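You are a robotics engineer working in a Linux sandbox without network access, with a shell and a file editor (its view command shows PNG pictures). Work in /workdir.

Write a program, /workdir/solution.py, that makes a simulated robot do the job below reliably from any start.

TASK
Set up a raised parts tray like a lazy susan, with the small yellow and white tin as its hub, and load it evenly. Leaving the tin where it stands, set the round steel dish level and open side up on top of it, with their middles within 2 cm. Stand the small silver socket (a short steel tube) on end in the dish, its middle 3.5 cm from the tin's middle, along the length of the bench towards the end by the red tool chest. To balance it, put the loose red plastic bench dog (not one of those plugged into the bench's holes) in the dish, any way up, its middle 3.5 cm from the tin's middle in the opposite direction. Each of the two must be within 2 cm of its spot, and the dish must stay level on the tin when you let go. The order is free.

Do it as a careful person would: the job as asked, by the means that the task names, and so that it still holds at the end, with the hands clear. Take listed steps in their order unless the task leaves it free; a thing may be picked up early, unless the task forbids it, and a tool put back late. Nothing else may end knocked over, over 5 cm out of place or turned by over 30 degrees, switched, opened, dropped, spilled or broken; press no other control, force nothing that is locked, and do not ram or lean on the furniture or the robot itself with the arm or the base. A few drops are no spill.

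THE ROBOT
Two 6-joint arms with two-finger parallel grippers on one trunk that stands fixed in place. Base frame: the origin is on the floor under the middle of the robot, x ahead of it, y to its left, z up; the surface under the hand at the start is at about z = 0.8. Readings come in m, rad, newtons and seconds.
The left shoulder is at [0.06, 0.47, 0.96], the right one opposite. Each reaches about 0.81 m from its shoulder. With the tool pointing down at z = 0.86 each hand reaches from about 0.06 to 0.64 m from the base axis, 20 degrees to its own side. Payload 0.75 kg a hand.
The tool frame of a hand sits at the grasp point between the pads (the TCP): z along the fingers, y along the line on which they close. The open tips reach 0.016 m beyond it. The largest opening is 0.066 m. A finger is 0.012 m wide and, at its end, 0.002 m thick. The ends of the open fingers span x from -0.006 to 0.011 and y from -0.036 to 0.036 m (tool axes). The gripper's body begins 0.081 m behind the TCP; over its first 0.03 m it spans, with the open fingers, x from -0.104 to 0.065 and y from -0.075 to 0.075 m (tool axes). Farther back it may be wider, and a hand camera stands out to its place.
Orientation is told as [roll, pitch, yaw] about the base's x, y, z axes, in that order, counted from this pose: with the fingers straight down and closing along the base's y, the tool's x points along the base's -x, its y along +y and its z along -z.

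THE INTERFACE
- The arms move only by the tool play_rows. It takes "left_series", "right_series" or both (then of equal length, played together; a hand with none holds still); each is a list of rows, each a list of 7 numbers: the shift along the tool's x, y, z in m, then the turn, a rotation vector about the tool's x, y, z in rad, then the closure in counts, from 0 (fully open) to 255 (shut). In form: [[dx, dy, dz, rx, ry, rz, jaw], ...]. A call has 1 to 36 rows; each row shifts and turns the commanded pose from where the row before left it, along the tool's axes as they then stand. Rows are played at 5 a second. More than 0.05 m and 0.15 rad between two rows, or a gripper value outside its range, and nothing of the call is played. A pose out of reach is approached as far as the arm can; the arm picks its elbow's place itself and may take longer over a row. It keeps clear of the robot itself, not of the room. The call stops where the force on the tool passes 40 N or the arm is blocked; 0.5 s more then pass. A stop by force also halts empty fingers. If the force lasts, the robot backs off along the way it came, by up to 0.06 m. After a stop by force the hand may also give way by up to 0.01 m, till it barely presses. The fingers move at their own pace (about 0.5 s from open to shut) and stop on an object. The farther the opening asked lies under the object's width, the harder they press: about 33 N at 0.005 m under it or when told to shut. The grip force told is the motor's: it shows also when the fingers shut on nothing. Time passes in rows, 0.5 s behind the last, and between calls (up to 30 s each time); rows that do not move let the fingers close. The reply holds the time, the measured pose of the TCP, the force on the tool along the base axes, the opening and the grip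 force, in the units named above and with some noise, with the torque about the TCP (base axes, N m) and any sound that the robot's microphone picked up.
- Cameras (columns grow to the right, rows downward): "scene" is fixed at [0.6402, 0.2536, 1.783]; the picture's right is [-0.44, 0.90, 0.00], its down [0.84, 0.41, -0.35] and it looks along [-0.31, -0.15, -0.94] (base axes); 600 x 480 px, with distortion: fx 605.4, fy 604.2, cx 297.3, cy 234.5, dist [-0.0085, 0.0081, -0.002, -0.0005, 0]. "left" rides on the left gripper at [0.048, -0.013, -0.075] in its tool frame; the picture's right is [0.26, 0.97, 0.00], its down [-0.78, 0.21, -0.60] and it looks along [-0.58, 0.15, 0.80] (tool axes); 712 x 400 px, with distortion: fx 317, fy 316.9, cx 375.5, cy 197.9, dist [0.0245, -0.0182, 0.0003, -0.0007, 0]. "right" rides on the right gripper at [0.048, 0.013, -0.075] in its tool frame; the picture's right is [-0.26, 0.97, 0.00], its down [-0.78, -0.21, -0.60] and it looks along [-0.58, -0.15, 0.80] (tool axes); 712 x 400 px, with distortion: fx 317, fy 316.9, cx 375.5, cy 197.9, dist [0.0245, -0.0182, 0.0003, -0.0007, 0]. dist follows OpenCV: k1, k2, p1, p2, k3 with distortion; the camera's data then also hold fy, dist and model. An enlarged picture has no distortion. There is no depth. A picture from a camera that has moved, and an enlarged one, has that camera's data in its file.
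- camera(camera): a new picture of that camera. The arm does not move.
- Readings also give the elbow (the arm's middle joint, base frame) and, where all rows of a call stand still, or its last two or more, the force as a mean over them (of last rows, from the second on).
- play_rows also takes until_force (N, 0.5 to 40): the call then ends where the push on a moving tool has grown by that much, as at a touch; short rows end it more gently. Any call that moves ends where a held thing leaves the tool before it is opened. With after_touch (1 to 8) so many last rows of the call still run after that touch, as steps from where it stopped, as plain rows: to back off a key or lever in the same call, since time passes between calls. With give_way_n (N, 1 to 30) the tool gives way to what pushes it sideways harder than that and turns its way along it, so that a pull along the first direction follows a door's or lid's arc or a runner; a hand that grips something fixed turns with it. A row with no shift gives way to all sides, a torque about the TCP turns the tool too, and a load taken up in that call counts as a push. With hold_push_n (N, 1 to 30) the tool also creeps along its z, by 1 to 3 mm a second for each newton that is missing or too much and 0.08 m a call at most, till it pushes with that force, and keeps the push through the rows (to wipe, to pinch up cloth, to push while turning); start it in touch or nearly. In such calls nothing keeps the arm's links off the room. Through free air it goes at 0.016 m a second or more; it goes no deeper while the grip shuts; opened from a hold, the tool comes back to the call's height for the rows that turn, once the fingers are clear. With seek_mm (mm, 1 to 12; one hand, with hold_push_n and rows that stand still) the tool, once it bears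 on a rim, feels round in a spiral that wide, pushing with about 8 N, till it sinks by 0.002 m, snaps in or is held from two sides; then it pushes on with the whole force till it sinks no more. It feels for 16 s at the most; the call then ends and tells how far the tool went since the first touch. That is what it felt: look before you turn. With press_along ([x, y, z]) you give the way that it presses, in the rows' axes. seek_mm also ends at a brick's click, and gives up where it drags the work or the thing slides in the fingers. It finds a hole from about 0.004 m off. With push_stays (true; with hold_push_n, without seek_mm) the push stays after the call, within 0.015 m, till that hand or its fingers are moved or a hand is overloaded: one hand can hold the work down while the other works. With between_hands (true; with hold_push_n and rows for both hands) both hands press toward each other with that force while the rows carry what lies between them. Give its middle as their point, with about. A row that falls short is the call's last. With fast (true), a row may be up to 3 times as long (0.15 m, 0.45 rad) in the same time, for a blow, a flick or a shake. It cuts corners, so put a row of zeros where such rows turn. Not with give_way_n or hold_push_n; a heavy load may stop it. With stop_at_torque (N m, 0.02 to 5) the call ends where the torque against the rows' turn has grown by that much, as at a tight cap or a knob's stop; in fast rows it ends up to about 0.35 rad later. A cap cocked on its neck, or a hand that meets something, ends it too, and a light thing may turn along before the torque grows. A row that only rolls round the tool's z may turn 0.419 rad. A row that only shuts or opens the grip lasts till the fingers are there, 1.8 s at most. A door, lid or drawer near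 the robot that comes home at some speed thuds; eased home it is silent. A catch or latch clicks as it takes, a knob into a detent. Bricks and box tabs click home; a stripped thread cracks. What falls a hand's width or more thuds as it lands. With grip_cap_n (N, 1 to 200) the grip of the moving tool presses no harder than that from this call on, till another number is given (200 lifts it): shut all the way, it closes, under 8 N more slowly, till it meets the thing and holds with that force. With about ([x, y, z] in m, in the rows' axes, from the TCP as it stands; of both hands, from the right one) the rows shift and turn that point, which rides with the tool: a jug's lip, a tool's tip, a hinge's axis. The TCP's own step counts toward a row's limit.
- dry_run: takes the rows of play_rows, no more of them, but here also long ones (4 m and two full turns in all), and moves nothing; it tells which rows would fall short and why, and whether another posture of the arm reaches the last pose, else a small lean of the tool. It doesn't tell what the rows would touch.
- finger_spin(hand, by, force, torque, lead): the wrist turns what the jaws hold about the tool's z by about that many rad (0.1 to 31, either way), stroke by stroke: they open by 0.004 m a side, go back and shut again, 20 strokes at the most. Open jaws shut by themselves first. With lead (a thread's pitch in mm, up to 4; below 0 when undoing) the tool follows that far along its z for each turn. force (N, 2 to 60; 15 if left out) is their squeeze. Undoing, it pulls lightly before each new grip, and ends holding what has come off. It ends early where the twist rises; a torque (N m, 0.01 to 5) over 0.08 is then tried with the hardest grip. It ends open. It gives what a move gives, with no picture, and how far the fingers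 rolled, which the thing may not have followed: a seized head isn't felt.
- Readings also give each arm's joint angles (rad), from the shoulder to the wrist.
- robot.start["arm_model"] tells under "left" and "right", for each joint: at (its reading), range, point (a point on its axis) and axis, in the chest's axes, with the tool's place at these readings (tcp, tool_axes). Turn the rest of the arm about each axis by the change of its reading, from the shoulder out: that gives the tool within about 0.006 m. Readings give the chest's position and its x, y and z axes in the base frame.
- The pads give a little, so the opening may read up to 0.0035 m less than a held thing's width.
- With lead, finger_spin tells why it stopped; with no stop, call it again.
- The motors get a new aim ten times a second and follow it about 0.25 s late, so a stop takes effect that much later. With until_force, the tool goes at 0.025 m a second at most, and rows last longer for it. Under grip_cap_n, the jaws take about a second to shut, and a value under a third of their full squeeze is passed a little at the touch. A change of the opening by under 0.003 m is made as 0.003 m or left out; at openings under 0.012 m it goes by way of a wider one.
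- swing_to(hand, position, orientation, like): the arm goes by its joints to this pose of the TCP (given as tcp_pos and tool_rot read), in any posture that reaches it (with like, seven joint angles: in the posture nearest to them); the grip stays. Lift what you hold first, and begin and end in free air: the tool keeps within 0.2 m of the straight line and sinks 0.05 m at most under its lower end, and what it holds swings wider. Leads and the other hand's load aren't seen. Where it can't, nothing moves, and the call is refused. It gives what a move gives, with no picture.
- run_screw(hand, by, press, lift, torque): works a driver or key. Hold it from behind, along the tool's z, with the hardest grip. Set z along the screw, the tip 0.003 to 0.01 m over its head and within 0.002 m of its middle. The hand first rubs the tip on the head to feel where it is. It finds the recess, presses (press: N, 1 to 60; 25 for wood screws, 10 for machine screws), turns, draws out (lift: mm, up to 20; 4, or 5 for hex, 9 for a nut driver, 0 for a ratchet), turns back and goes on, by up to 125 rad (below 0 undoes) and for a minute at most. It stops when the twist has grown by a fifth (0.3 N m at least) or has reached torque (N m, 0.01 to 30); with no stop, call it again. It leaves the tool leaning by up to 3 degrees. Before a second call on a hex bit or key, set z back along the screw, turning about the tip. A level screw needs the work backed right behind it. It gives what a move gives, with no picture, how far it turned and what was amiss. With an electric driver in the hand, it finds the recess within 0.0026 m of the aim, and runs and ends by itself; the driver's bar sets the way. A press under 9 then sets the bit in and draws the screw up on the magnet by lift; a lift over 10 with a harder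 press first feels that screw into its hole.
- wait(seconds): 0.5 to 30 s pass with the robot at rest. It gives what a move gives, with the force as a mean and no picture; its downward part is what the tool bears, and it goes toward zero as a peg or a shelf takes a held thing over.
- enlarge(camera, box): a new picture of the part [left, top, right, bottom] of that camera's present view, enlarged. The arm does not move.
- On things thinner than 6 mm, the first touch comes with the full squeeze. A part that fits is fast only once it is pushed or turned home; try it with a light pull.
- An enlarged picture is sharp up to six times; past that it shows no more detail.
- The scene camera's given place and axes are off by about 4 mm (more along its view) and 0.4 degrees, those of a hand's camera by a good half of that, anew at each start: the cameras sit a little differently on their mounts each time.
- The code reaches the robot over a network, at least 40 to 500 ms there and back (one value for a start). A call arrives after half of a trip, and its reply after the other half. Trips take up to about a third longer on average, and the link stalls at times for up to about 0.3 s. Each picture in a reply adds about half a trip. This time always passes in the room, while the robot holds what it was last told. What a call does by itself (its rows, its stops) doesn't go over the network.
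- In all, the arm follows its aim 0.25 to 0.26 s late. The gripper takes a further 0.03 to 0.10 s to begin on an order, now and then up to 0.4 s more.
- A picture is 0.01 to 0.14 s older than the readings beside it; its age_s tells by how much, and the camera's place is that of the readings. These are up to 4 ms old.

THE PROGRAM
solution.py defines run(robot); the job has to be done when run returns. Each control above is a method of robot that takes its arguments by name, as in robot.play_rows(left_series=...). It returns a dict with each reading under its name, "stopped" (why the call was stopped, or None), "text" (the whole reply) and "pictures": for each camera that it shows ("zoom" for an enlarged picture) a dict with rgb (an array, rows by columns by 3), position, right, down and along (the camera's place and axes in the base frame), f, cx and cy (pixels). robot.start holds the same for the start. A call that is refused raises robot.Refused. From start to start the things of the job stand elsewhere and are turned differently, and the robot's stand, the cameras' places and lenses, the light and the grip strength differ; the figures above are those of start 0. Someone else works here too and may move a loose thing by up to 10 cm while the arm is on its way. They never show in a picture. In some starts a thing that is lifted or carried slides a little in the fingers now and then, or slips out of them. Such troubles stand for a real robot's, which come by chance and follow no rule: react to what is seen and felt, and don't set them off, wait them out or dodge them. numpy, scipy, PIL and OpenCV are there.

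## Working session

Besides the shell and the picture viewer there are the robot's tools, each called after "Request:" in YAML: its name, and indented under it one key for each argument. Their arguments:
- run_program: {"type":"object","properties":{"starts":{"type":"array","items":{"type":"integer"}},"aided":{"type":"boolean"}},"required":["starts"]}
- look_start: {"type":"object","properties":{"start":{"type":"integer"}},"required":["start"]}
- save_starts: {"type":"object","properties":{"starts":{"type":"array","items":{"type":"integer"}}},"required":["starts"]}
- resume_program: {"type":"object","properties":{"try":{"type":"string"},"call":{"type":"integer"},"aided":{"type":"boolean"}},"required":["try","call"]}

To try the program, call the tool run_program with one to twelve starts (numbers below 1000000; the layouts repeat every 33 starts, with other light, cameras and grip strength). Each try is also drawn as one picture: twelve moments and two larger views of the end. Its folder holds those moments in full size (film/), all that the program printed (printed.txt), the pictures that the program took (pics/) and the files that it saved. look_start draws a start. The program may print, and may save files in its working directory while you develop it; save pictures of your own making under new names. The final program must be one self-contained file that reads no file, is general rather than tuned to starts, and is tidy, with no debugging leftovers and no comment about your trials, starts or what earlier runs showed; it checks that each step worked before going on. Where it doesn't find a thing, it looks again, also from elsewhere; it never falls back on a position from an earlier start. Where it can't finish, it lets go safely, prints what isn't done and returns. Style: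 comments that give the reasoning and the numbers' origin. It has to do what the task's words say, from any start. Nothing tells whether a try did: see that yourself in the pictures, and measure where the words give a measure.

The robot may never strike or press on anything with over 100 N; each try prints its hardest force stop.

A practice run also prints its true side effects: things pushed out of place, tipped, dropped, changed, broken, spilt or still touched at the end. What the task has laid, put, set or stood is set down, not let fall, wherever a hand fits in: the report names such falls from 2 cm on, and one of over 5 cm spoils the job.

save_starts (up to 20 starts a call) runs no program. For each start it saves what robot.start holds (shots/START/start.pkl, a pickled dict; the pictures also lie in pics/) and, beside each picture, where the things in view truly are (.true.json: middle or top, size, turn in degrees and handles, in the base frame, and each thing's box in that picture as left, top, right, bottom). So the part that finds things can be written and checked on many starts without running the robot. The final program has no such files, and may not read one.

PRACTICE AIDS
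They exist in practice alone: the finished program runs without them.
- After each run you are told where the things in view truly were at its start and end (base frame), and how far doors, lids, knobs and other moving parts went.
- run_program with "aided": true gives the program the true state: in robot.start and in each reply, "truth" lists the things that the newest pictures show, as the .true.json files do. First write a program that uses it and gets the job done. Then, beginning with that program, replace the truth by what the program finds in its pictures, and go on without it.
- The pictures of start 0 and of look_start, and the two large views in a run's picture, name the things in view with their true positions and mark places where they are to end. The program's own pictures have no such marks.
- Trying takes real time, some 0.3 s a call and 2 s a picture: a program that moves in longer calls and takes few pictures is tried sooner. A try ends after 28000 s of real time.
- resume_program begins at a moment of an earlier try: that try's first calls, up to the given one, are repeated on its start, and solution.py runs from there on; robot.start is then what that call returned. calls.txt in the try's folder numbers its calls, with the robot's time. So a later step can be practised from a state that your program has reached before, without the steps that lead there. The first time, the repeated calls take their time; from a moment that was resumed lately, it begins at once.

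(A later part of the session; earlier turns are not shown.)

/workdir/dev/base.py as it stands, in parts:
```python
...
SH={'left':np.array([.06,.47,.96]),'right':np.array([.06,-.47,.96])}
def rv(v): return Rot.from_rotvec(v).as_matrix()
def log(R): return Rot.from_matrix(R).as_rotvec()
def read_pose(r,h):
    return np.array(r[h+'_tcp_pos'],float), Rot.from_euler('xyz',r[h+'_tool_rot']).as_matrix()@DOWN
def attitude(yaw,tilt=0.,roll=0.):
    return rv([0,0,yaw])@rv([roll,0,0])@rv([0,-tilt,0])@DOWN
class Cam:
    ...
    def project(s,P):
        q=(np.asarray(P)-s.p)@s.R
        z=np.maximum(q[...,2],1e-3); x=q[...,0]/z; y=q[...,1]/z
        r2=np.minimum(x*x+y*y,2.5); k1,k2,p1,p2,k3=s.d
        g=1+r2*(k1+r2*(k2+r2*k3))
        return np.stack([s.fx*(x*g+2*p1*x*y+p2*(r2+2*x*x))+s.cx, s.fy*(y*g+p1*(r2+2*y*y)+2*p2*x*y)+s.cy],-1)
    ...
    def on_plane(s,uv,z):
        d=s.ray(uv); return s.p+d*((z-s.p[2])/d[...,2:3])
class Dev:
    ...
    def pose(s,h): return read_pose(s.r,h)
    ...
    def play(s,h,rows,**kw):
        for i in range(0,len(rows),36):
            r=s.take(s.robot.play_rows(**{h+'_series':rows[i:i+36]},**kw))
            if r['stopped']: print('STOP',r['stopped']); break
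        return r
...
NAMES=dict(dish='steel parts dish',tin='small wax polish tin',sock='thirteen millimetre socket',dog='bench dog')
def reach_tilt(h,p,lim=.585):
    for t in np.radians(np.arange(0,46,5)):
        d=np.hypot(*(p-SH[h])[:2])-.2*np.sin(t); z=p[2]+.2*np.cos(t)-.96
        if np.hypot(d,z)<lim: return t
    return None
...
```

Request:
run_program:
  starts: [0,13,17]
  aided: true

```text
start 0: the program ran to its end; ended at 74 s after 56 calls; force stops 0; side effects: none; picture: runs/003_start0/film.png
truly, at the start (base frame, m): steel parts dish middle [0.469, 0.394, 0.821], turned -66.0 degrees; small wax polish tin middle [0.395, 0.075, 0.836], turned -90.0 degrees; thirteen millimetre socket middle [0.515, -0.101, 0.814], turned -36.0 degrees; bench dog middle [0.497, -0.186, 0.82], turned -156.0 degrees; left vice crank middle [0.353, -0.051, 0.739], turned to 0.0 degrees (shut -144.0, open 4680.0); marker pen middle [0.6, 0.216, 0.809], turned 5.0 degrees; marker cap middle [0.605, 0.165, 0.81], turned 5.0 degrees; sanding block middle [0.625, 0.355, 0.815], turned -82.0 degrees
truly, at the end (base frame, m): steel parts dish middle [0.469, 0.394, 0.821], turned -66.0 degrees; small wax polish tin middle [0.395, 0.075, 0.836], turned -90.0 degrees; thirteen millimetre socket middle [0.515, -0.101, 0.814], turned -36.0 degrees; bench dog middle [0.486, -0.129, 0.814], turned -157.0 degrees; left vice crank middle [0.353, -0.051, 0.739], turned to 0.0 degrees (shut -144.0, open 4680.0)
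truly, parts that move: left vice crank turns from -144 (shut) to 4680 (open) degrees: 0 at the start, 0 to 0 on the way, 0 at the end; vice jaw slides from -2 (shut) to 65 (open) mm: 0 at the start, 0 to 0 on the way, 0 at the end
  move left [0.395 0.075 0.96 ] err mm [ 0.6 -1.3  0.9] deg [-0.1 -0.1 -0.2] F [-3.7, 3.8, 1.4]
  move left [0.382 0.09  0.98 ] err mm [  2.2  -2.7 -17.5] deg [1.2 1.  0.1] F [16.3, -18.2, 3.2]
  move left [0.09 0.19 1.05] err mm [-1.  -1.3  5.7] deg [-0.6 -1.3  0.1] F [1.1, -13.1, 4.9]
  move right [0.385 0.058 0.98 ] err mm [-1.8 -1.1  2.2] deg [0.3 0.3 0.1] F [-13.2, -22.1, -5.6]
  move right [0.395 0.075 0.96 ] err mm [1.4 0.9 0.1] deg [-0.   0.1  0.2] F [-16.3, -26.8, -6.8]
  move right [0.395 0.075 0.96 ] err mm [ 1.8  0.2 -1.4] deg [-0.2  0.1 -0.3] F [7.1, 11.0, 6.2]
  move right [0.395 0.075 0.96 ] err mm [  0.3  -0.3 -10.9] deg [-0.6  0.4 -0.2] F [12.7, 20.5, 4.5]
  move right [0.385 0.058 0.98 ] err mm [-0.2  0.7 -8.6] deg [-0.8  0.5  0.2] F [16.3, 26.6, 4.4]
  move right [ 0.48  -0.197  0.98 ] err mm [-4.9  3.2  0.7] deg [1.4 0.5 0.2] F [-2.5, -0.7, -7.9]
  move right [ 0.497 -0.186  0.93 ] err mm [-0.8 -1.7 15.1] deg [ 0.8 -1.   0.1] F [-18.3, -12.4, -3.9]
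  move right [ 0.497 -0.186  0.93 ] err mm [ 2.2 -1.6  0.2] deg [-0.2 -0.2 -0.4] F [-15.7, -11.2, -1.5]
  move right [ 0.497 -0.186  0.93 ] err mm [ 2.1 -0.9  0. ] deg [-0.  -0.2 -0.2] F [-16.3, -10.2, -2.2]
  move right [ 0.497 -0.186  0.875] err mm [1.8 2.2 4.1] deg [ 0.3 -0.5  0.1] F [2.8, 2.0, 4.9]
  move right [ 0.497 -0.186  0.875] err mm [-0.2  1.7 -1. ] deg [ 0.3 -0.1  0.3] F [4.0, 2.9, 5.4]
  move right [ 0.497 -0.186  0.875] err mm [-1.9  0.1 -3.2] deg [-0.1  0.5  0.2] F [-11.5, -6.9, 0.9]
  move right [ 0.48  -0.197  0.98 ] err mm [ -2.1  -1.1 -22.2] deg [-1.4  2.1 -0.1] F [-0.5, -0.8, -8.3]
  move right [ 0.499 -0.114  0.98 ] err mm [-1.5 -3.7 22.4] deg [ 0.9 -1.6 -0.3] F [-19.7, -15.5, -6.5]
  move right [ 0.515 -0.101  0.93 ] err mm [ 2.3 -0.1 -0.1] deg [-0.4 -0.3  0.2] F [-21.1, -17.7, -3.8]
  move right [ 0.515 -0.101  0.93 ] err mm [2.4 2.6 0. ] deg [ 0.2 -0.1  0.2] F [2.7, 2.7, 3.7]
  move right [ 0.515 -0.101  0.93 ] err mm [ 0.2  0.9 -8.1] deg [-0.1  0.5  0.2] F [15.4, 12.4, 4.0]
  move right [ 0.515 -0.101  0.875] err mm [ 0.4 -0.6  9.9] deg [ 0.3 -0.4 -0.1] F [7.5, 6.0, 4.5]
  move right [ 0.515 -0.101  0.875] err mm [ 0.  -0.3  2.4] deg [-0.  -0.3 -0.2] F [-2.6, -2.7, 2.7]
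  move right [ 0.515 -0.101  0.875] err mm [-0.4  0.5 -1.2] deg [ 0.  -0.  -0.3] F [-7.4, -6.1, 3.3]
  move right [ 0.499 -0.114  0.98 ] err mm [ -1.7   0.1 -27. ] deg [-1.5  1.9  0.3] F [-2.1, 0.4, -8.2]
  move right [ 0.09 -0.19  1.05] err mm [ 2.  -0.6  6.8] deg [ 1.2 -2.5  0.3] F [1.4, 13.2, 4.9]

start 13: the program ran to its end; ended at 58 s after 55 calls; force stops 0; side effects: none; picture: runs/003_start13/film.png
truly, at the start (base frame, m): steel parts dish middle [0.435, 0.267, 0.821], turned 12.0 degrees; small wax polish tin middle [0.487, 0.038, 0.836], turned -90.0 degrees; thirteen millimetre socket middle [0.546, -0.171, 0.814], turned 38.0 degrees; bench dog middle [0.481, -0.298, 0.82], turned 24.0 degrees; left vice crank middle [0.403, 0.049, 0.739], turned to 0.0 degrees (shut -144.0, open 4680.0)
truly, at the end (base frame, m): steel parts dish middle [0.435, 0.267, 0.821], turned 12.0 degrees; small wax polish tin middle [0.487, 0.038, 0.836], turned -90.0 degrees; thirteen millimetre socket middle [0.546, -0.171, 0.814], turned 38.0 degrees; bench dog middle [0.481, -0.298, 0.82], turned 24.0 degrees
truly, parts that move: left vice crank turns from -144 (shut) to 4680 (open) degrees: 0 at the start, 0 to 0 on the way, 0 at the end; vice jaw slides from -2 (shut) to 65 (open) mm: 0 at the start, 0 to 0 on the way, 0 at the end; right vice crank turns from -144 (shut) to 4680 (open) degrees: 0 at the start, 0 to 0 on the way, 0 at the end
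 move left [0.487 0.038 0.96 ] err mm [-0.6 -2.2  0.5] deg [-0.2 -0.4 -0.1] F [-13.6, 13.4, -0.4]
  move left [0.487 0.038 0.96 ] err mm [ 1.9 -1.3  0.3] deg [-0.4 -0.1 -0.1] F [-9.6, 8.6, -0.5]
  move left [0.473 0.052 0.98 ] err mm [  2.7  -1.  -22.3] deg [ 1.3  1.5 -0.1] F [18.9, -19.8, 2.3]
  move left [0.09 0.19 1.05] err mm [-1.6 -1.9  4.3] deg [-0.6 -1.8 -0.2] F [2.5, -13.3, 3.3]
  move right [0.474 0.023 0.98 ] err mm [-0.8 -6.9  3. ] deg [ 0.2  0.8 -0.3] F [-13.4, -16.0, -4.1]
  move right [0.487 0.038 0.96 ] err mm [2.  2.9 0.2] deg [ 0.4 -0.2 -0.1] F [-16.5, -20.7, -4.7]
  move right [0.487 0.038 0.96 ] err mm [ 1.2  1.8 -4.9] deg [-0.3  0.   0.2] F [-2.1, -3.0, -0.9]
  move right [0.487 0.038 0.96 ] err mm [-1.1  0.4 -9.6] deg [-0.8  0.8  0.2] F [13.2, 16.6, 3.1]
  move right [0.474 0.023 0.98 ] err mm [ 0.4  0.8 -9.3] deg [-0.6  0.5 -0.2] F [17.4, 21.5, 2.2]
  move right [ 0.462 -0.306  0.98 ] err mm [-0.6  1.8  0.9] deg [ 2.1 -0.4 -0.1] F [16.0, 5.6, -0.2]
  move right [ 0.481 -0.298  0.93 ] err mm [-3.4 -4.4 15. ] deg [ 0.2 -0.9 -0.1] F [-10.4, -3.5, 0.9]
  move right [ 0.481 -0.298  0.93 ] err mm [-0.3 -1.6 -1.7] deg [-0.2 -0.  -0.1] F [-14.7, -5.8, -2.2]
  move right [ 0.481 -0.298  0.93 ] err mm [ 1.8  0.2 -1.3] deg [-0.2 -0.1  0.2] F [-12.8, -6.8, -2.9]
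  move right [ 0.481 -0.298  0.875] err mm [2.9 2.9 5.4] deg [ 0.5 -0.5  0.3] F [1.5, 1.3, 6.3]
  move right [ 0.481 -0.298  0.875] err mm [ 0.3  0.3 -0.8] deg [ 0.3  0.1 -0. ] F [-3.5, -1.8, 1.9]
  move right [ 0.462 -0.306  0.98 ] err mm [ -2.1  -0.9 -19.5] deg [-0.8  2.2  0.1] F [0.7, 0.5, -9.4]
  move right [ 0.529 -0.181  0.98 ] err mm [ 0.3 -2.7 17. ] deg [ 0.2 -1.5 -0.7] F [-20.4, -12.7, -7.6]
  move right [ 0.546 -0.171  0.93 ] err mm [ 0.4 -1.3  1.7] deg [-0.3  0.   0. ] F [-21.1, -12.9, -3.7]
  move right [ 0.546 -0.171  0.93 ] err mm [ 1.3  0.2 -1. ] deg [-0.3  0.   0.1] F [-20.9, -14.1, -3.3]
  move right [ 0.546 -0.171  0.93 ] err mm [ 0.9  1.6 -2.6] deg [-0.2  0.1  0.1] F [11.0, 5.8, 4.6]
  move right [ 0.546 -0.171  0.875] err mm [0.6 2.1 6.9] deg [ 0.6 -0.6  0. ] F [3.5, 2.1, 5.1]
  move right [ 0.546 -0.171  0.875] err mm [-1.3  1.1 -1.8] deg [0.2 0.  0. ] F [-12.3, -8.3, 0.7]
  move right [ 0.546 -0.171  0.875] err mm [-1.8  0.8 -1.9] deg [0.1 0.1 0. ] F [-13.5, -7.7, -0.5]
  move right [ 0.529 -0.181  0.98 ] err mm [  0.6  -0.4 -24.5] deg [-1.2  2.2  0. ] F [0.4, 1.2, -8.2]
  move right [ 0.09 -0.19  1.05] err mm [-0.4  1.1  2.6] deg [ 0.3 -2.6  0.1] F [1.6, 11.3, 2.6]

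start 17: the program ran to its end; ended at 48 s after 44 calls; force stops 0; side effects: none; picture: runs/003_start17/film.png
truly, at the start (base frame, m): steel parts dish middle [0.449, 0.089, 0.821], turned 131.0 degrees; small wax polish tin middle [0.366, -0.22, 0.836], turned -90.0 degrees; thirteen millimetre socket middle [0.498, -0.316, 0.814], turned -151.0 degrees; bench dog middle [0.371, -0.329, 0.82], turned 69.0 degrees; left vice crank middle [0.353, -0.001, 0.739], turned to 0.0 degrees (shut -144.0, open 4680.0); right vice crank middle [0.353, -0.632, 0.739], turned to 0.0 degrees (shut -144.0, open 4680.0); vice jaw middle [0.676, -0.317, 0.789], slid to 0.0 (shut -0.002, open 0.065); marker cap middle [0.605, 0.215, 0.81], turned 5.0 degrees
truly, at the end (base frame, m): steel parts dish middle [0.449, 0.089, 0.821], turned 131.0 degrees; small wax polish tin middle [0.366, -0.22, 0.836], turned -90.0 degrees; thirteen millimetre socket middle [0.498, -0.316, 0.814], turned -151.0 degrees; bench dog middle [0.299, -0.313, 0.813], turned 48.0 degrees; left vice crank middle [0.353, -0.001, 0.739], turned to 0.0 degrees (shut -144.0, open 4680.0)
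truly, parts that move: left vice crank turns from -144 (shut) to 4680 (open) degrees: 0 at the start, 0 to 0 on the way, 0 at the end; right vice crank turns from -144 (shut) to 4680 (open) degrees: 0 at the start, 0 to 0 on the way, 0 at the end; vice jaw slides from -2 (shut) to 65 (open) mm: 0 at the start, 0 to 0 on the way, 0 at the end
 F [-1.4, -10.7, -9.6]
  move left [0.435 0.103 0.98 ] err mm [-3.3  3.8  4.8] deg [-0.9  0.4  0.4] F [-18.1, 16.6, -6.9]
  move left [0.449 0.089 0.93 ] err mm [ 1.   2.5 -0.3] deg [ 0.1  0.5 -0.1] F [-17.1, 16.8, -2.0]
  move left [0.449 0.089 0.93 ] err mm [ 1.1 -0.9 -0.1] deg [-0.1 -0.2  0. ] F [-17.6, 17.1, -3.8]
  move left [0.449 0.089 0.875] err mm [ 1.3 -2.4  4.7] deg [-0.2 -0.6  0. ] F [4.0, -2.7, 6.1]
  move left [0.449 0.089 0.875] err mm [-0.1 -1.3 -0.1] deg [ 0.  -0.3  0. ] F [2.9, -2.1, 5.8]
  move left [0.435 0.103 0.98 ] err mm [ -1.3   0.5 -27.2] deg [ 2.   2.2 -0.1] F [-0.4, -1.5, -6.9]
  move left [0.09 0.19 1.05] err mm [0.5 0.2 5.5] deg [-1.2 -2.  -0.1] F [0.7, -12.9, 3.1]
  move right [ 0.351 -0.233  0.98 ] err mm [-4.  -0.2 -2.4] deg [-0.3  0.6 -0.2] F [-12.6, -9.4, -2.8]
  move right [ 0.366 -0.22   0.96 ] err mm [-1.1 -0.6 -0.2] deg [-0.2  0.4  0.1] F [-13.0, -9.0, -2.9]
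  move right [ 0.351 -0.233  0.98 ] err mm [ 6.7  5.6 -8.2] deg [-0.   0.2  0.1] F [11.9, 11.4, 1.3]
  move right [ 0.353 -0.337  0.98 ] err mm [-1.  -2.1  2.9] deg [0.4 0.1 0.3] F [14.4, 6.8, 3.3]
  move right [ 0.371 -0.329  0.93 ] err mm [ 0.5 -1.4 10.3] deg [ 0.5 -1.2 -0.2] F [4.3, 0.3, 7.1]
  move right [ 0.371 -0.329  0.93 ] err mm [ 0.5  0.1 -0.7] deg [ 0.  -0.1 -0.1] F [3.6, 0.3, 7.6]
  move right [ 0.371 -0.329  0.875] err mm [0.1 0.4 1.9] deg [ 0.   0.  -0.1] F [4.1, -0.2, 6.4]
  move right [ 0.371 -0.329  0.875] err mm [ 0.1  1.1 -1.4] deg [ 0.   0.  -0.1] F [4.1, 0.2, 6.3]
  move right [ 0.371 -0.329  0.875] err mm [-0.1  1.  -1.7] deg [0.  0.  0.4] F [-2.4, -0.5, 3.0]
  move right [ 0.353 -0.337  0.98 ] err mm [ -3.4  -1.9 -13.9] deg [-0.9  1.9  0.1] F [-1.8, -0.5, -9.5]
  move right [ 0.479 -0.323  0.98 ] err mm [-1.9 -0.6 12.5] deg [ 0.4 -1.1  0.1] F [-17.3, -5.9, -7.1]
  move right [ 0.498 -0.316  0.93 ] err mm [3.  1.1 5.3] deg [ 0.2 -0.5 -0.3] F [-1.0, 0.4, 4.5]
  move right [ 0.498 -0.316  0.93 ] err mm [2.1 0.7 1.2] deg [ 0.1 -0.2 -0.3] F [4.6, 2.2, 6.3]
  move right [ 0.498 -0.316  0.93 ] err mm [ 0.6  0.  -1.6] deg [0.  0.  0.2] F [4.3, 2.3, 5.9]
  move right [ 0.498 -0.316  0.875] err mm [-0.4 -0.5  2.2] deg [-0.1  0.2  0.2] F [5.2, 1.4, 6.0]
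  move right [ 0.498 -0.316  0.875] err mm [-0.4 -0.3 -1.1] deg [-0.   0.1 -0.1] F [5.1, 2.1, 6.1]
  move right [ 0.479 -0.323  0.98 ] err mm [ -2.5  -1.4 -20.8] deg [-0.9  2.5 -0.1] F [-3.0, -0.6, -9.6]
  move right [ 0.09 -0.19  1.05] err mm [-0.5 -2.9 -1.4] deg [ 0.5 -2.6 -0.1] F [-1.1, -11.3, -9.4]
```

```bash
cd /workdir && cat > dev/sheet.py <<'EOF'
import pickle,sys,numpy as np,cv2
def sheet(ims,out,cols=3,w=600,labels=None):
    t=[]
    for i,a in enumerate(ims):
        if a.ndim==2: a=np.dstack([a]*3)
        b=cv2.resize(np.ascontiguousarray(a),(w,int(a.shape[0]*w/a.shape[1])),interpolation=cv2.INTER_AREA)
        if labels: cv2.putText(b,str(labels[i]),(4,16),0,.5,(0,255,255),1)
        t.append(b)
    rows=[t[i:i+cols] for i in range(0,len(t),cols)]
    H=[max(b.shape[0] for b in r) for r in rows]
    o=np.zeros((sum(H),cols*w,3),np.uint8); y=0
    for r,h in zip(rows,H):
        for j,b in enumerate(r): o[y:y+b.shape[0],j*w:(j+1)*w]=b
        y+=h
    cv2.imwrite(out,o[...,::-1])
if __name__=='__main__':
    L=pickle.load(open(sys.argv[1]+'/log.pkl','rb'))
    L=[e for e in L if any(k in e['tag'] for k in sys.argv[2].split(','))]
    sheet([e['pic']['rgb'] for e in L],'/workdir/view/a.png',int(sys.argv[3]) if len(sys.argv)>3 else 3,int(sys.argv[4]) if len(sys.argv)>4 else 500,[e['tag']+' '+e['cam'] for e in L])
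EOF
python3 dev/sheet.py runs/003_start13 scene,ref_sock,ref_dog,hover,low 3 500
```

```text
(no output)
```

View /workdir/view/a.png

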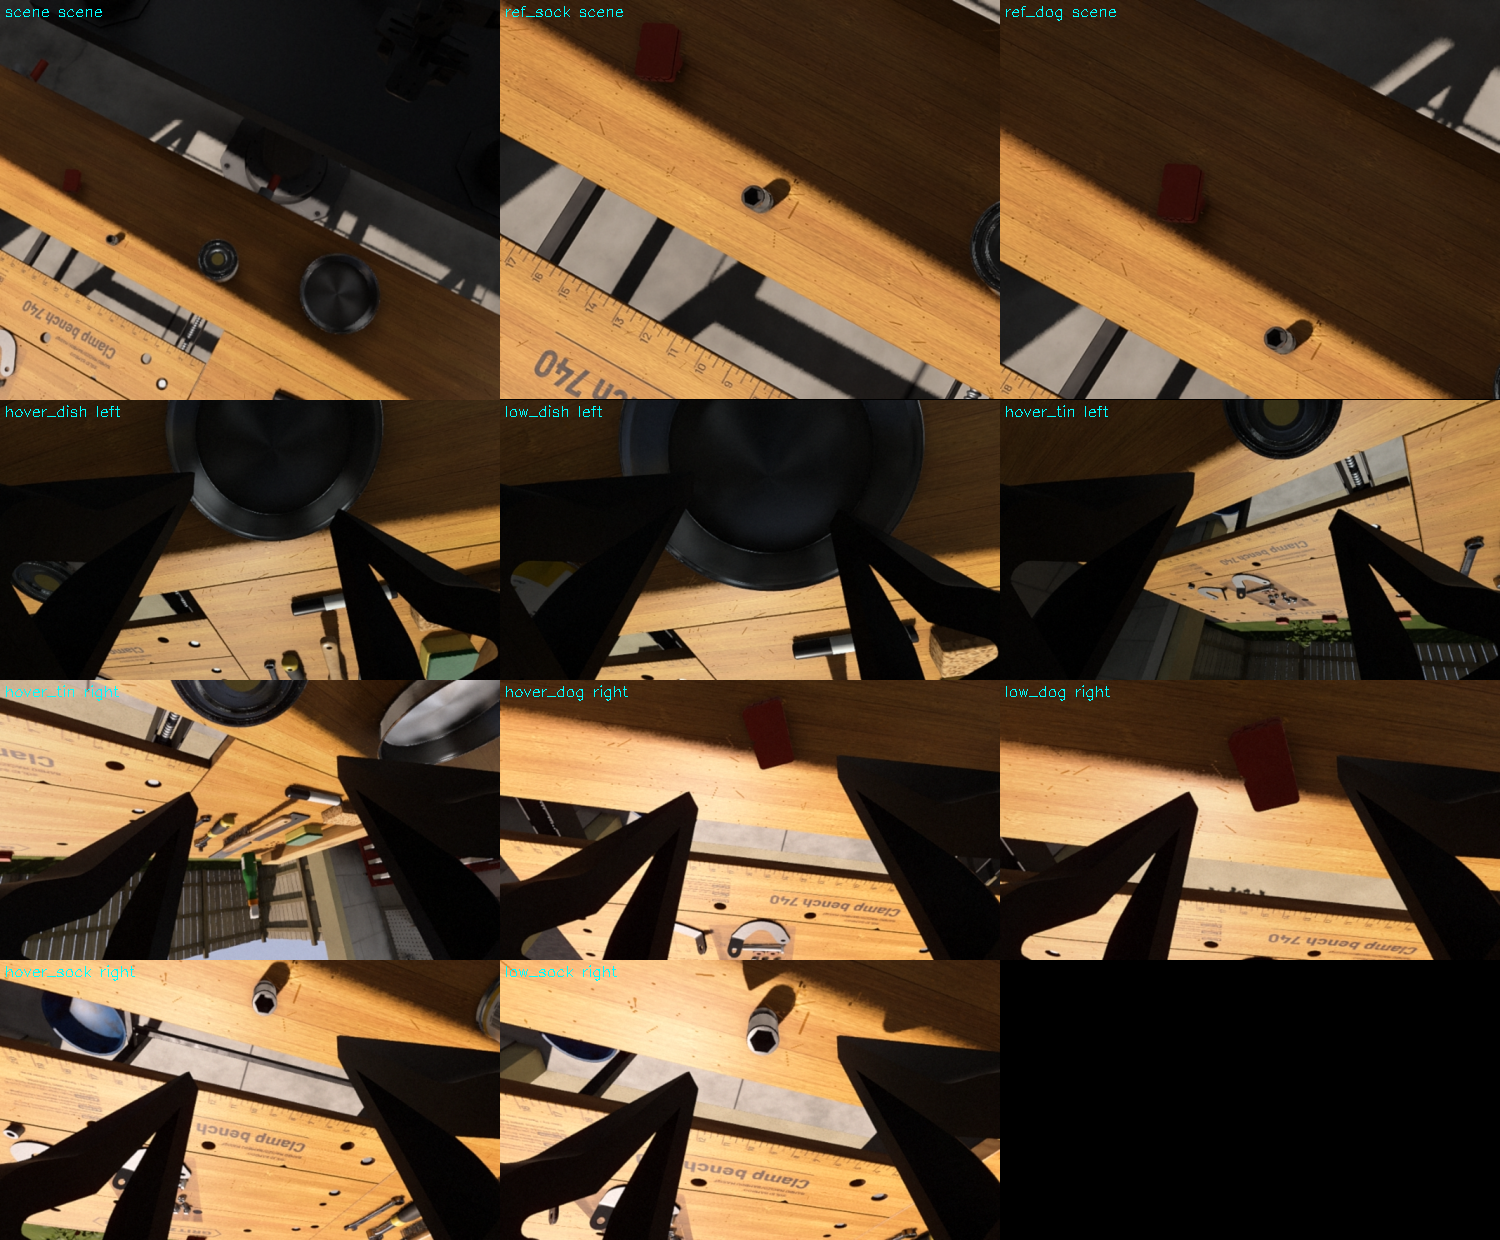

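```bash
cd /workdir && cat > dev/reg0.py <<'EOF'
import sys; sys.path.insert(0,'/workdir/dev')
from base import *
from sheet import sheet
import time,copy
ZB=.8
def grid(x0,y0,nx,ny,res,z=ZB):
    X,Y=np.meshgrid(x0+res*np.arange(nx),y0+res*np.arange(ny),indexing='ij')
    return np.dstack([X,Y,np.full_like(X,z)])
def ortho(c,G,img=None):
    uv=c.project(G).astype(np.float32); img=c.rgb if img is None else img
    ok=(uv[...,0]>1)&(uv[...,1]>1)&(uv[...,0]<img.shape[1]-2)&(uv[...,1]<img.shape[0]-2)&(((G-c.p)@c.R[:,2])>.02)
    return cv2.remap(img.astype(np.float32),uv[...,0],uv[...,1],cv2.INTER_LINEAR),ok
def blur(a,s): return cv2.GaussianBlur(a,(0,0),s)
def feat(rgb,ok):
    g=np.log(rgb[...,0]*.3+rgb[...,1]*.6+rgb[...,2]*.1+4)
    s=blur(rgb,1.5)
    wood=ok&(s[...,0]>1.25*s[...,2]+3)&(s[...,0]>18)&(s[...,0]<2.3*s[...,1])
    wood=cv2.erode(wood.astype(np.uint8),np.ones((7,7),np.uint8))>0
    a=blur(g,.9); hp=a-blur(g,3)
    n=np.sqrt(blur(hp*hp,6)+1e-5)
    return (hp/n*wood).astype(np.float32),wood
if __name__=='__main__':
    L=pickle.load(open(sys.argv[1]+'/log.pkl','rb')); D={e['tag']+e['cam']:e for e in L}
    ims=[]
    for k,t in (('sock','hover_sockright'),('dog','low_dogright'),('dish','hover_dishleft')):
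        P=np.array(D['scenescene']['truth'][NAMES[k]]['centre'])
        G=grid(P[0]-.12,P[1]-.13,480,520,.0005)
        for e in (D['ref_'+k+'scene'],D[t]):
            o,ok=ortho(Cam(e['pic']),G); f,w=feat(o,ok)
            ims.append(np.clip(128+50*f,0,255).astype(np.uint8))
    sheet(ims[0::2]+ims[1::2],'/workdir/view/a.png',3,520)
EOF
python3 dev/reg0.py runs/003_start13
```

```text
(no output)
```

View /workdir/view/a.png

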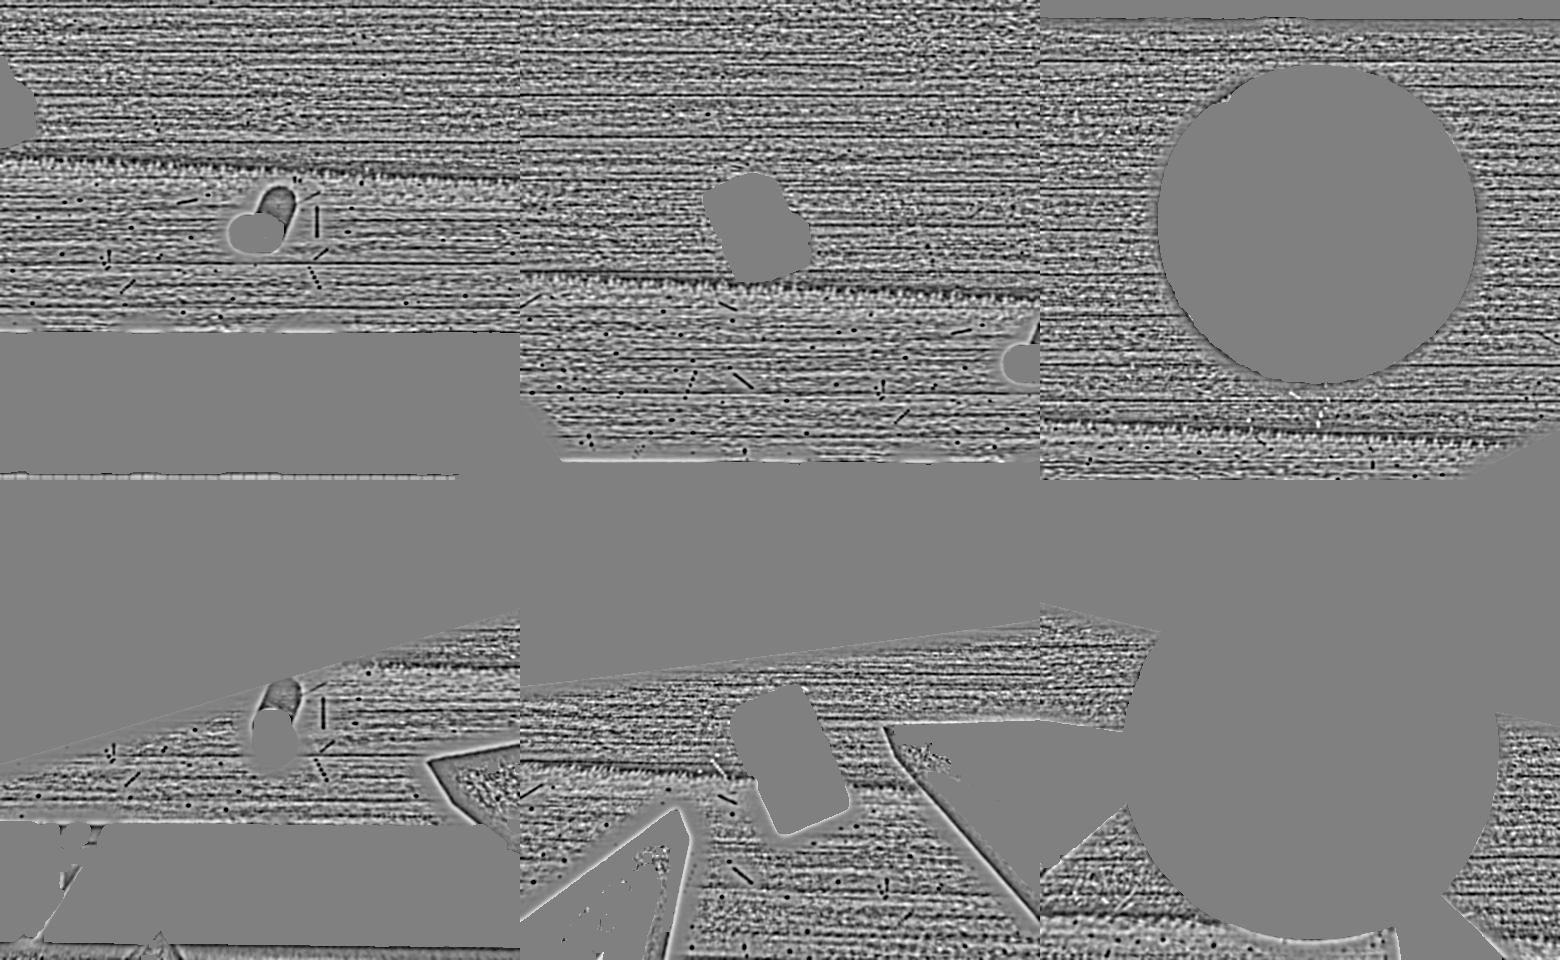

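```bash
cd /workdir && cat > dev/reg1.py <<'EOF'
import sys; sys.path.insert(0,'/workdir/dev')
from base import *
from reg0 import grid,ortho,blur
from scipy.optimize import least_squares
import time,copy
RES=.0005; X0,Y0,NX,NY=.2,-.8,1400,3000
def feat(rgb,ok):
    g=np.log(rgb[...,0]*.3+rgb[...,1]*.6+rgb[...,2]*.1+4)
    s=blur(rgb,1.5)
    wood=ok&(s[...,0]>1.2*s[...,2]+3)&(s[...,0]>18)&(s[...,0]<2.3*s[...,1])
    wood=cv2.erode(wood.astype(np.uint8),np.ones((7,7),np.uint8)).astype(np.float32)
    hp=blur(g,1.0)-blur(g*wood,3)/(blur(wood,3)+1e-4)
    hp*=wood
    hp-=.7*cv2.GaussianBlur(hp,(0,0),sigmaX=10,sigmaY=.01)
    hp*=wood
    n=np.sqrt(blur(hp*hp,5)/(blur(wood,5)+1e-3)+1e-5)
    return (hp/n).astype(np.float32),wood>0
class Map:
    def __init__(s): s.f=np.zeros((NX,NY),np.float32); s.ok=np.zeros((NX,NY),bool)
    def add(s,c):
        h,w=c.rgb.shape[:2]; C=c.on_plane([[0,0],[w,0],[0,h],[w,h]],.8)
        i0,i1=np.clip(((np.array([C[:,0].min(),C[:,0].max()])-X0)/RES).astype(int),0,NX)
        j0,j1=np.clip(((np.array([C[:,1].min(),C[:,1].max()])-Y0)/RES).astype(int),0,NY)
        f,ok=feat(*ortho(c,grid(X0+i0*RES,Y0+j0*RES,i1-i0,j1-j0,RES)))
        s.f[i0:i1,j0:j1][ok]=f[ok]; s.ok[i0:i1,j0:j1]|=ok
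    def matches(s,c,search,half=24,stride=20):
        mid=c.p[:2]+.12*c.R[:2,2]/np.linalg.norm(c.R[:2,2])
        i0=int(np.clip((mid[0]-.2-X0)/RES,0,NX-800)); j0=int(np.clip((mid[1]-.2-Y0)/RES,0,NY-800))
        G=grid(X0+i0*RES,Y0+j0*RES,800,800,RES)
        f,ok=feat(*ortho(c,G)); out=[]
        for i in range(half,800-half,stride):
            for j in range(half,800-half,stride):
                if ok[i-half:i+half,j-half:j+half].mean()<.75: continue
                a,b=i0+i,j0+j; m=half+search
                if a<m or b<m or a>NX-m or b>NY-m or s.ok[a-half:a+half,b-half:b+half].mean()<.3: continue
                T=f[i-half:i+half,j-half:j+half]
                r=cv2.matchTemplate(s.f[a-m:a+m,b-m:b+m],T,cv2.TM_CCORR)/(T*T).sum()
                _,v,_,(x,y)=cv2.minMaxLoc(r)
                if not(0<x<2*search and 0<y<2*search) or v<.2: continue
                dx=.5*(r[y,x-1]-r[y,x+1])/(r[y,x-1]-2*v+r[y,x+1]); dy=.5*(r[y-1,x]-r[y+1,x])/(r[y-1,x]-2*v+r[y+1,x])
                out.append([*G[i,j],G[i,j,0]+(y+dy-search)*RES,G[i,j,1]+(x+dx-search)*RES,.8,v])
        return np.array(out).reshape(-1,7)
def moved(c,x,pivot):
    n=copy.copy(c); E=rv(x[:3]); n.R=E@c.R; n.p=pivot+x[3:]+E@(c.p-pivot); return n
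def register(M,c0,tcp):
    x=np.zeros(6); info=[]
    for it,search in enumerate((60,12,5)):
        c=moved(c0,x,tcp); m=M.matches(c,search)
        if len(m)<6: return None,info
        if it==0:
            A,inl=cv2.estimateAffine2D(m[:,:2].astype(np.float32),m[:,3:5].astype(np.float32),ransacReprojThreshold=.002,maxIters=5000)
            inl=inl.ravel()>0
        else: inl=np.ones(len(m),bool)
        rays=(m[:,:3]-c.p)@c.R
        def res(x,k):
            n=moved(c0,x,tcp); d=rays[k]@n.R.T; P=n.p+d*((.8-n.p[2])/d[:,2:3])
            return np.r_[(P-m[k,3:6])[:,:2].ravel()/.0005,x[:3]/.08,x[3:]/.015]
        sol=least_squares(res,x,args=(inl,),loss='cauchy'); x=sol.x
        e=np.linalg.norm(res(x,np.ones(len(m),bool))[:-6].reshape(-1,2),axis=1)*.5
        info.append((len(m),int((e<.7).sum()),round(float(np.median(e)),2),round(float(np.median(m[:,6])),2)))
    return x,info
if __name__=='__main__':
  for run in sys.argv[1:]:
    L=pickle.load(open(run+'/log.pkl','rb')); M=Map(); print(run)
    for e in L:
        if e['tag'].startswith('ref'): M.add(Cam(e['pic']))
    sc=Cam(L[0]['pic'])
    for e in L:
        if e['cam']!='scene':
            t=time.time(); tcp,R=read_pose(e['r'],e['cam'])
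            x,info=register(M,Cam(e['pic']),tcp)
            print(f"{e['tag']:11s}{e['cam']:6s}",None if x is None else ('deg',np.degrees(x[:3]).round(1).tolist(),'tool',np.degrees(R.T@x[:3]).round(1).tolist(),'mm',(x[3:]*1e3).round(1).tolist()),info[0],info[-1],round(time.time()-t,1))
EOF
python3 dev/reg1.py runs/003_start0 runs/003_start13 runs/003_start17
```

```text
runs/003_start0
hover_dish left   ('deg', [3.3, -1.7, -5.1], 'tool', [-3.6, -1.0, 5.1], 'mm', [9.8, 0.5, 3.5]) (170, 53, 13.89, 0.29) (130, 126, 0.12, 0.71) 0.4
low_dish   left   ('deg', [3.1, -1.6, -5.6], 'tool', [-3.3, -1.0, 5.6], 'mm', [9.7, -0.2, 3.0]) (104, 12, 21.67, 0.27) (67, 66, 0.14, 0.68) 0.4
hover_tin  left   ('deg', [1.8, -3.6, -4.0], 'tool', [-3.9, -0.9, 4.0], 'mm', [8.5, -4.8, 2.3]) (540, 370, 0.4, 0.4) (521, 511, 0.1, 0.71) 0.8
hover_tin  right  ('deg', [-0.1, -2.4, 1.9], 'tool', [1.1, -1.2, -2.6], 'mm', [7.3, 5.4, -0.1]) (472, 380, 0.28, 0.62) (434, 430, 0.17, 0.79) 0.7
hover_dog  right  ('deg', [-0.9, -1.7, 2.3], 'tool', [1.6, -0.9, -2.3], 'mm', [9.8, 1.5, -2.7]) (290, 243, 0.2, 0.62) (291, 283, 0.12, 0.7) 0.6
low_dog    right  ('deg', [-0.8, -1.6, 2.6], 'tool', [1.6, -0.9, -2.6], 'mm', [9.5, 2.0, -3.2]) (273, 215, 0.25, 0.55) (245, 243, 0.13, 0.68) 0.5
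hover_sock right  ('deg', [-0.9, -1.9, 2.1], 'tool', [1.5, -0.9, -2.4], 'mm', [9.5, 3.2, -2.1]) (275, 186, 0.39, 0.61) (283, 283, 0.13, 0.76) 0.5
low_sock   right  ('deg', [-0.8, -1.9, 2.4], 'tool', [1.4, -1.0, -2.7], 'mm', [9.1, 3.6, -2.3]) (219, 136, 0.48, 0.5) (197, 188, 0.17, 0.72) 0.5
runs/003_start13
hover_dish left   ('deg', [-2.2, 0.8, -1.6], 'tool', [2.3, -0.3, 1.6], 'mm', [-5.6, 1.7, 2.7]) (309, 295, 0.2, 0.52) (336, 330, 0.15, 0.54) 0.6
low_dish   left   ('deg', [-2.1, 0.8, -1.2], 'tool', [2.2, -0.3, 1.2], 'mm', [-5.4, 1.9, 2.7]) (229, 203, 0.28, 0.55) (243, 237, 0.14, 0.6) 0.5
hover_tin  left   ('deg', [-1.1, 0.6, -2.1], 'tool', [1.9, -0.4, 1.5], 'mm', [-5.5, 3.8, 3.4]) (305, 260, 0.26, 0.46) (315, 286, 0.19, 0.52) 0.6
hover_tin  right  ('deg', [-1.0, -0.1, -0.4], 'tool', [0.8, 0.7, -0.1], 'mm', [-4.5, 3.1, -3.6]) (209, 188, 0.2, 0.53) (209, 201, 0.17, 0.57) 0.4
hover_dog  right  ('deg', [-1.8, 0.2, -0.2], 'tool', [1.6, 0.9, 0.2], 'mm', [-4.9, 1.7, -2.7]) (481, 408, 0.18, 0.49) (465, 435, 0.15, 0.54) 0.7
low_dog    right  ('deg', [-1.7, 0.3, 0.1], 'tool', [1.5, 0.9, -0.1], 'mm', [-5.1, 1.9, -2.6]) (421, 352, 0.18, 0.5) (411, 386, 0.13, 0.55) 0.6
hover_sock right  ('deg', [-1.7, -0.1, -0.7], 'tool', [1.5, 0.8, 0.6], 'mm', [-5.2, 1.5, -3.0]) (302, 236, 0.19, 0.53) (289, 259, 0.16, 0.56) 0.5
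low_sock   right  ('deg', [-1.7, -0.1, -0.4], 'tool', [1.5, 0.8, 0.3], 'mm', [-5.2, 2.2, -2.9]) (267, 192, 0.2, 0.54) (237, 220, 0.11, 0.62) 0.5
runs/003_start17
hover_dish left   ('deg', [1.5, -2.0, -1.7], 'tool', [-2.5, -0.4, 1.7], 'mm', [-1.2, -3.1, -2.3]) (272, 183, 0.46, 0.58) (229, 212, 0.13, 0.73) 0.5
low_dish   left   ('deg', [1.5, -2.0, -2.0], 'tool', [-2.5, -0.4, 2.0], 'mm', [-1.0, -2.7, -2.2]) (210, 113, 0.62, 0.46) (166, 151, 0.14, 0.7) 0.4
hover_tin  right  ('deg', [-2.0, -0.9, 0.7], 'tool', [2.1, 0.6, -0.7], 'mm', [1.4, -2.7, -2.8]) (590, 480, 0.21, 0.43) (527, 498, 0.16, 0.48) 0.9
hover_dog  right  ('deg', [-2.0, -0.3, 1.0], 'tool', [2.0, 0.5, -1.0], 'mm', [1.1, -3.4, -2.7]) (570, 424, 0.26, 0.43) (490, 456, 0.16, 0.51) 0.8
low_dog    right  ('deg', [-1.9, -0.2, 1.4], 'tool', [1.8, 0.6, -1.4], 'mm', [0.8, -2.4, -2.4]) (512, 406, 0.21, 0.45) (454, 448, 0.13, 0.61) 0.8
hover_sock right  ('deg', [-2.2, -0.1, 0.6], 'tool', [2.1, 0.6, -0.6], 'mm', [0.3, -1.2, -2.5]) (376, 253, 0.31, 0.52) (306, 290, 0.18, 0.6) 0.6
low_sock   right  ('deg', [-2.0, -0.1, 1.0], 'tool', [2.0, 0.6, -1.0], 'mm', [-0.2, -1.2, -2.5]) (321, 217, 0.28, 0.49) (261, 241, 0.16, 0.61) 0.6
```

```bash
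cd /workdir && cat > dev/kin.py <<'EOF'
from base import *
J=[0,1,3,4,5,6]
class Kin:
    def __init__(s,start,h):
        m=start['arm_model'][h]; c=np.array([0,0,.96])
        s.at=np.array(m['at'])[J]; s.pt=np.array(m['point'])[J]+c; s.ax=np.array(m['axis'])[J]; s.ax/=np.linalg.norm(s.ax,axis=1)[:,None]
        s.tcp=np.array(m['tcp'])+c; u,_,vt=np.linalg.svd(np.array(m['tool_axes']).T); s.R=u@vt
    def fk(s,q):
        R=np.eye(3); t=np.zeros(3); A=[];P=[]
        for a,p,d in zip(s.ax,s.pt,q-s.at):
            A.append(R@a); P.append(R@p+t); E=rv(a*d); t=t+R@(p-E@p); R=R@E
        p=R@s.tcp+t; A=np.array(A)
        return p,R@s.R,np.vstack([np.cross(A,p-np.array(P)).T,A.T])
    def ik(s,p,R,q):
        q=np.array(q,float)
        for i in range(60):
            a,B,Jm=s.fk(q); e=np.r_[p-a,log(R@B.T)]
            if np.abs(e).max()<1e-6: break
            d=np.linalg.solve(Jm.T@Jm+1e-6*np.eye(6),Jm.T@e); q+=d*min(1,.3/np.abs(d).max())
        return q
EOF
cat > solution.py <<'EOF'
import sys; sys.path.insert(0,'/workdir/dev')
from kin import *
def run(robot):
    d=Dev(robot); rng=np.random.default_rng(1); out=[]
    cmd={h:d.pose(h) for h in SH}
    def go(h,p,R,step,tag):
        d.play(h,d.rows(h,np.array(p),R,start=cmd[h],step=step)); cmd[h]=(np.array(p),R)
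        out.append(dict(h=h,cmd=cmd[h],tag=tag,r={k:v for k,v in d.r.items() if k not in('pictures','truth')}))
    go('left',[.09,.19,1.05],attitude(0),.03,'park')
    for h in('right','left'):
        sg=1 if h=='left' else -1
        for i in range(7):
            dist=rng.uniform(.35,.62); az=-sg*rng.uniform(.2,1.0)
            p=SH[h]+[dist*np.cos(az),dist*np.sin(az),0]; p[2]=1.0
            t=reach_tilt(h,p,.57); R=attitude(az+rng.uniform(-.5,.5)*(t==0),t)
            go(h,p,R,.03,'big')
            go(h,p-[0,0,.04],R,.01,'down')
            for k in range(1,6): go(h,p-[0,0,.04+.003*k],R,.01,'small')
            go(h,p+[0,0,.01],R,.02,'up')
        go(h,[.09,sg*.19,1.05],attitude(0),.03,'park')
    pickle.dump((robot.start['arm_model'],out),open('log.pkl','wb'))
EOF
```

```text
(no output)
```

Request:
run_program:
  starts: [1,2]

```text
start 1: the program ran to its end; ended at 141 s after 115 calls; force stops 0; side effects: none; picture: runs/004_start1/film.png
truly, at the start (base frame, m): steel parts dish middle [0.379, 0.393, 0.821], turned 94.0 degrees; small wax polish tin middle [0.339, 0.086, 0.836], turned -90.0 degrees; thirteen millimetre socket middle [0.522, 0.047, 0.814], turned 140.0 degrees; bench dog middle [0.361, -0.023, 0.82], turned 149.0 degrees; left vice crank middle [0.353, -0.051, 0.739], turned to 0.0 degrees (shut -144.0, open 4680.0); marker pen middle [0.6, 0.216, 0.809], turned 5.0 degrees; marker cap middle [0.605, 0.165, 0.81], turned 5.0 degrees; sanding block middle [0.625, 0.355, 0.815], turned -82.0 degrees
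truly, at the end (base frame, m): steel parts dish middle [0.379, 0.393, 0.821], turned 94.0 degrees; small wax polish tin middle [0.339, 0.086, 0.836], turned -90.0 degrees; thirteen millimetre socket middle [0.522, 0.047, 0.814], turned 140.0 degrees; bench dog middle [0.361, -0.023, 0.82], turned 149.0 degrees; left vice crank middle [0.353, -0.051, 0.739], turned to 0.0 degrees (shut -144.0, open 4680.0)
truly, parts that move: left vice crank turns from -144 (shut) to 4680 (open) degrees: 0 at the start, 0 to 0 on the way, 0 at the end; vice jaw slides from -2 (shut) to 65 (open) mm: 0 at the start, 0 to 0 on the way, 0 at the end

start 2: the program ran to its end; ended at 131 s after 115 calls; force stops 0; side effects: none; picture: runs/004_start2/film.png
truly, at the start (base frame, m): steel parts dish middle [0.434, 0.326, 0.821], turned -11.0 degrees; small wax polish tin middle [0.335, 0.044, 0.836], turned -90.0 degrees; thirteen millimetre socket middle [0.491, -0.207, 0.814], turned 2.0 degrees; bench dog middle [0.453, -0.124, 0.82], turned -46.0 degrees; left vice crank middle [0.353, -0.001, 0.739], turned to 0.0 degrees (shut -144.0, open 4680.0); marker cap middle [0.605, 0.215, 0.81], turned 5.0 degrees; marker pen middle [0.6, 0.266, 0.809], turned 5.0 degrees; vice jaw middle [0.676, -0.317, 0.789], slid to 0.0 (shut -0.002, open 0.065)
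truly, at the end (base frame, m): steel parts dish middle [0.434, 0.326, 0.821], turned -11.0 degrees; small wax polish tin middle [0.335, 0.044, 0.836], turned -90.0 degrees; thirteen millimetre socket middle [0.491, -0.207, 0.814], turned 2.0 degrees; bench dog middle [0.453, -0.124, 0.82], turned -46.0 degrees; left vice crank middle [0.353, -0.001, 0.739], turned to 0.0 degrees (shut -144.0, open 4680.0)
truly, parts that move: left vice crank turns from -144 (shut) to 4680 (open) degrees: 0 at the start, 0 to 0 on the way, 0 at the end; vice jaw slides from -2 (shut) to 65 (open) mm: 0 at the start, 0 to 0 on the way, 0 at the end; right vice crank turns from -144 (shut) to 4680 (open) degrees: 0 at the start, 0 to 0 on the way, 0 at the end
```

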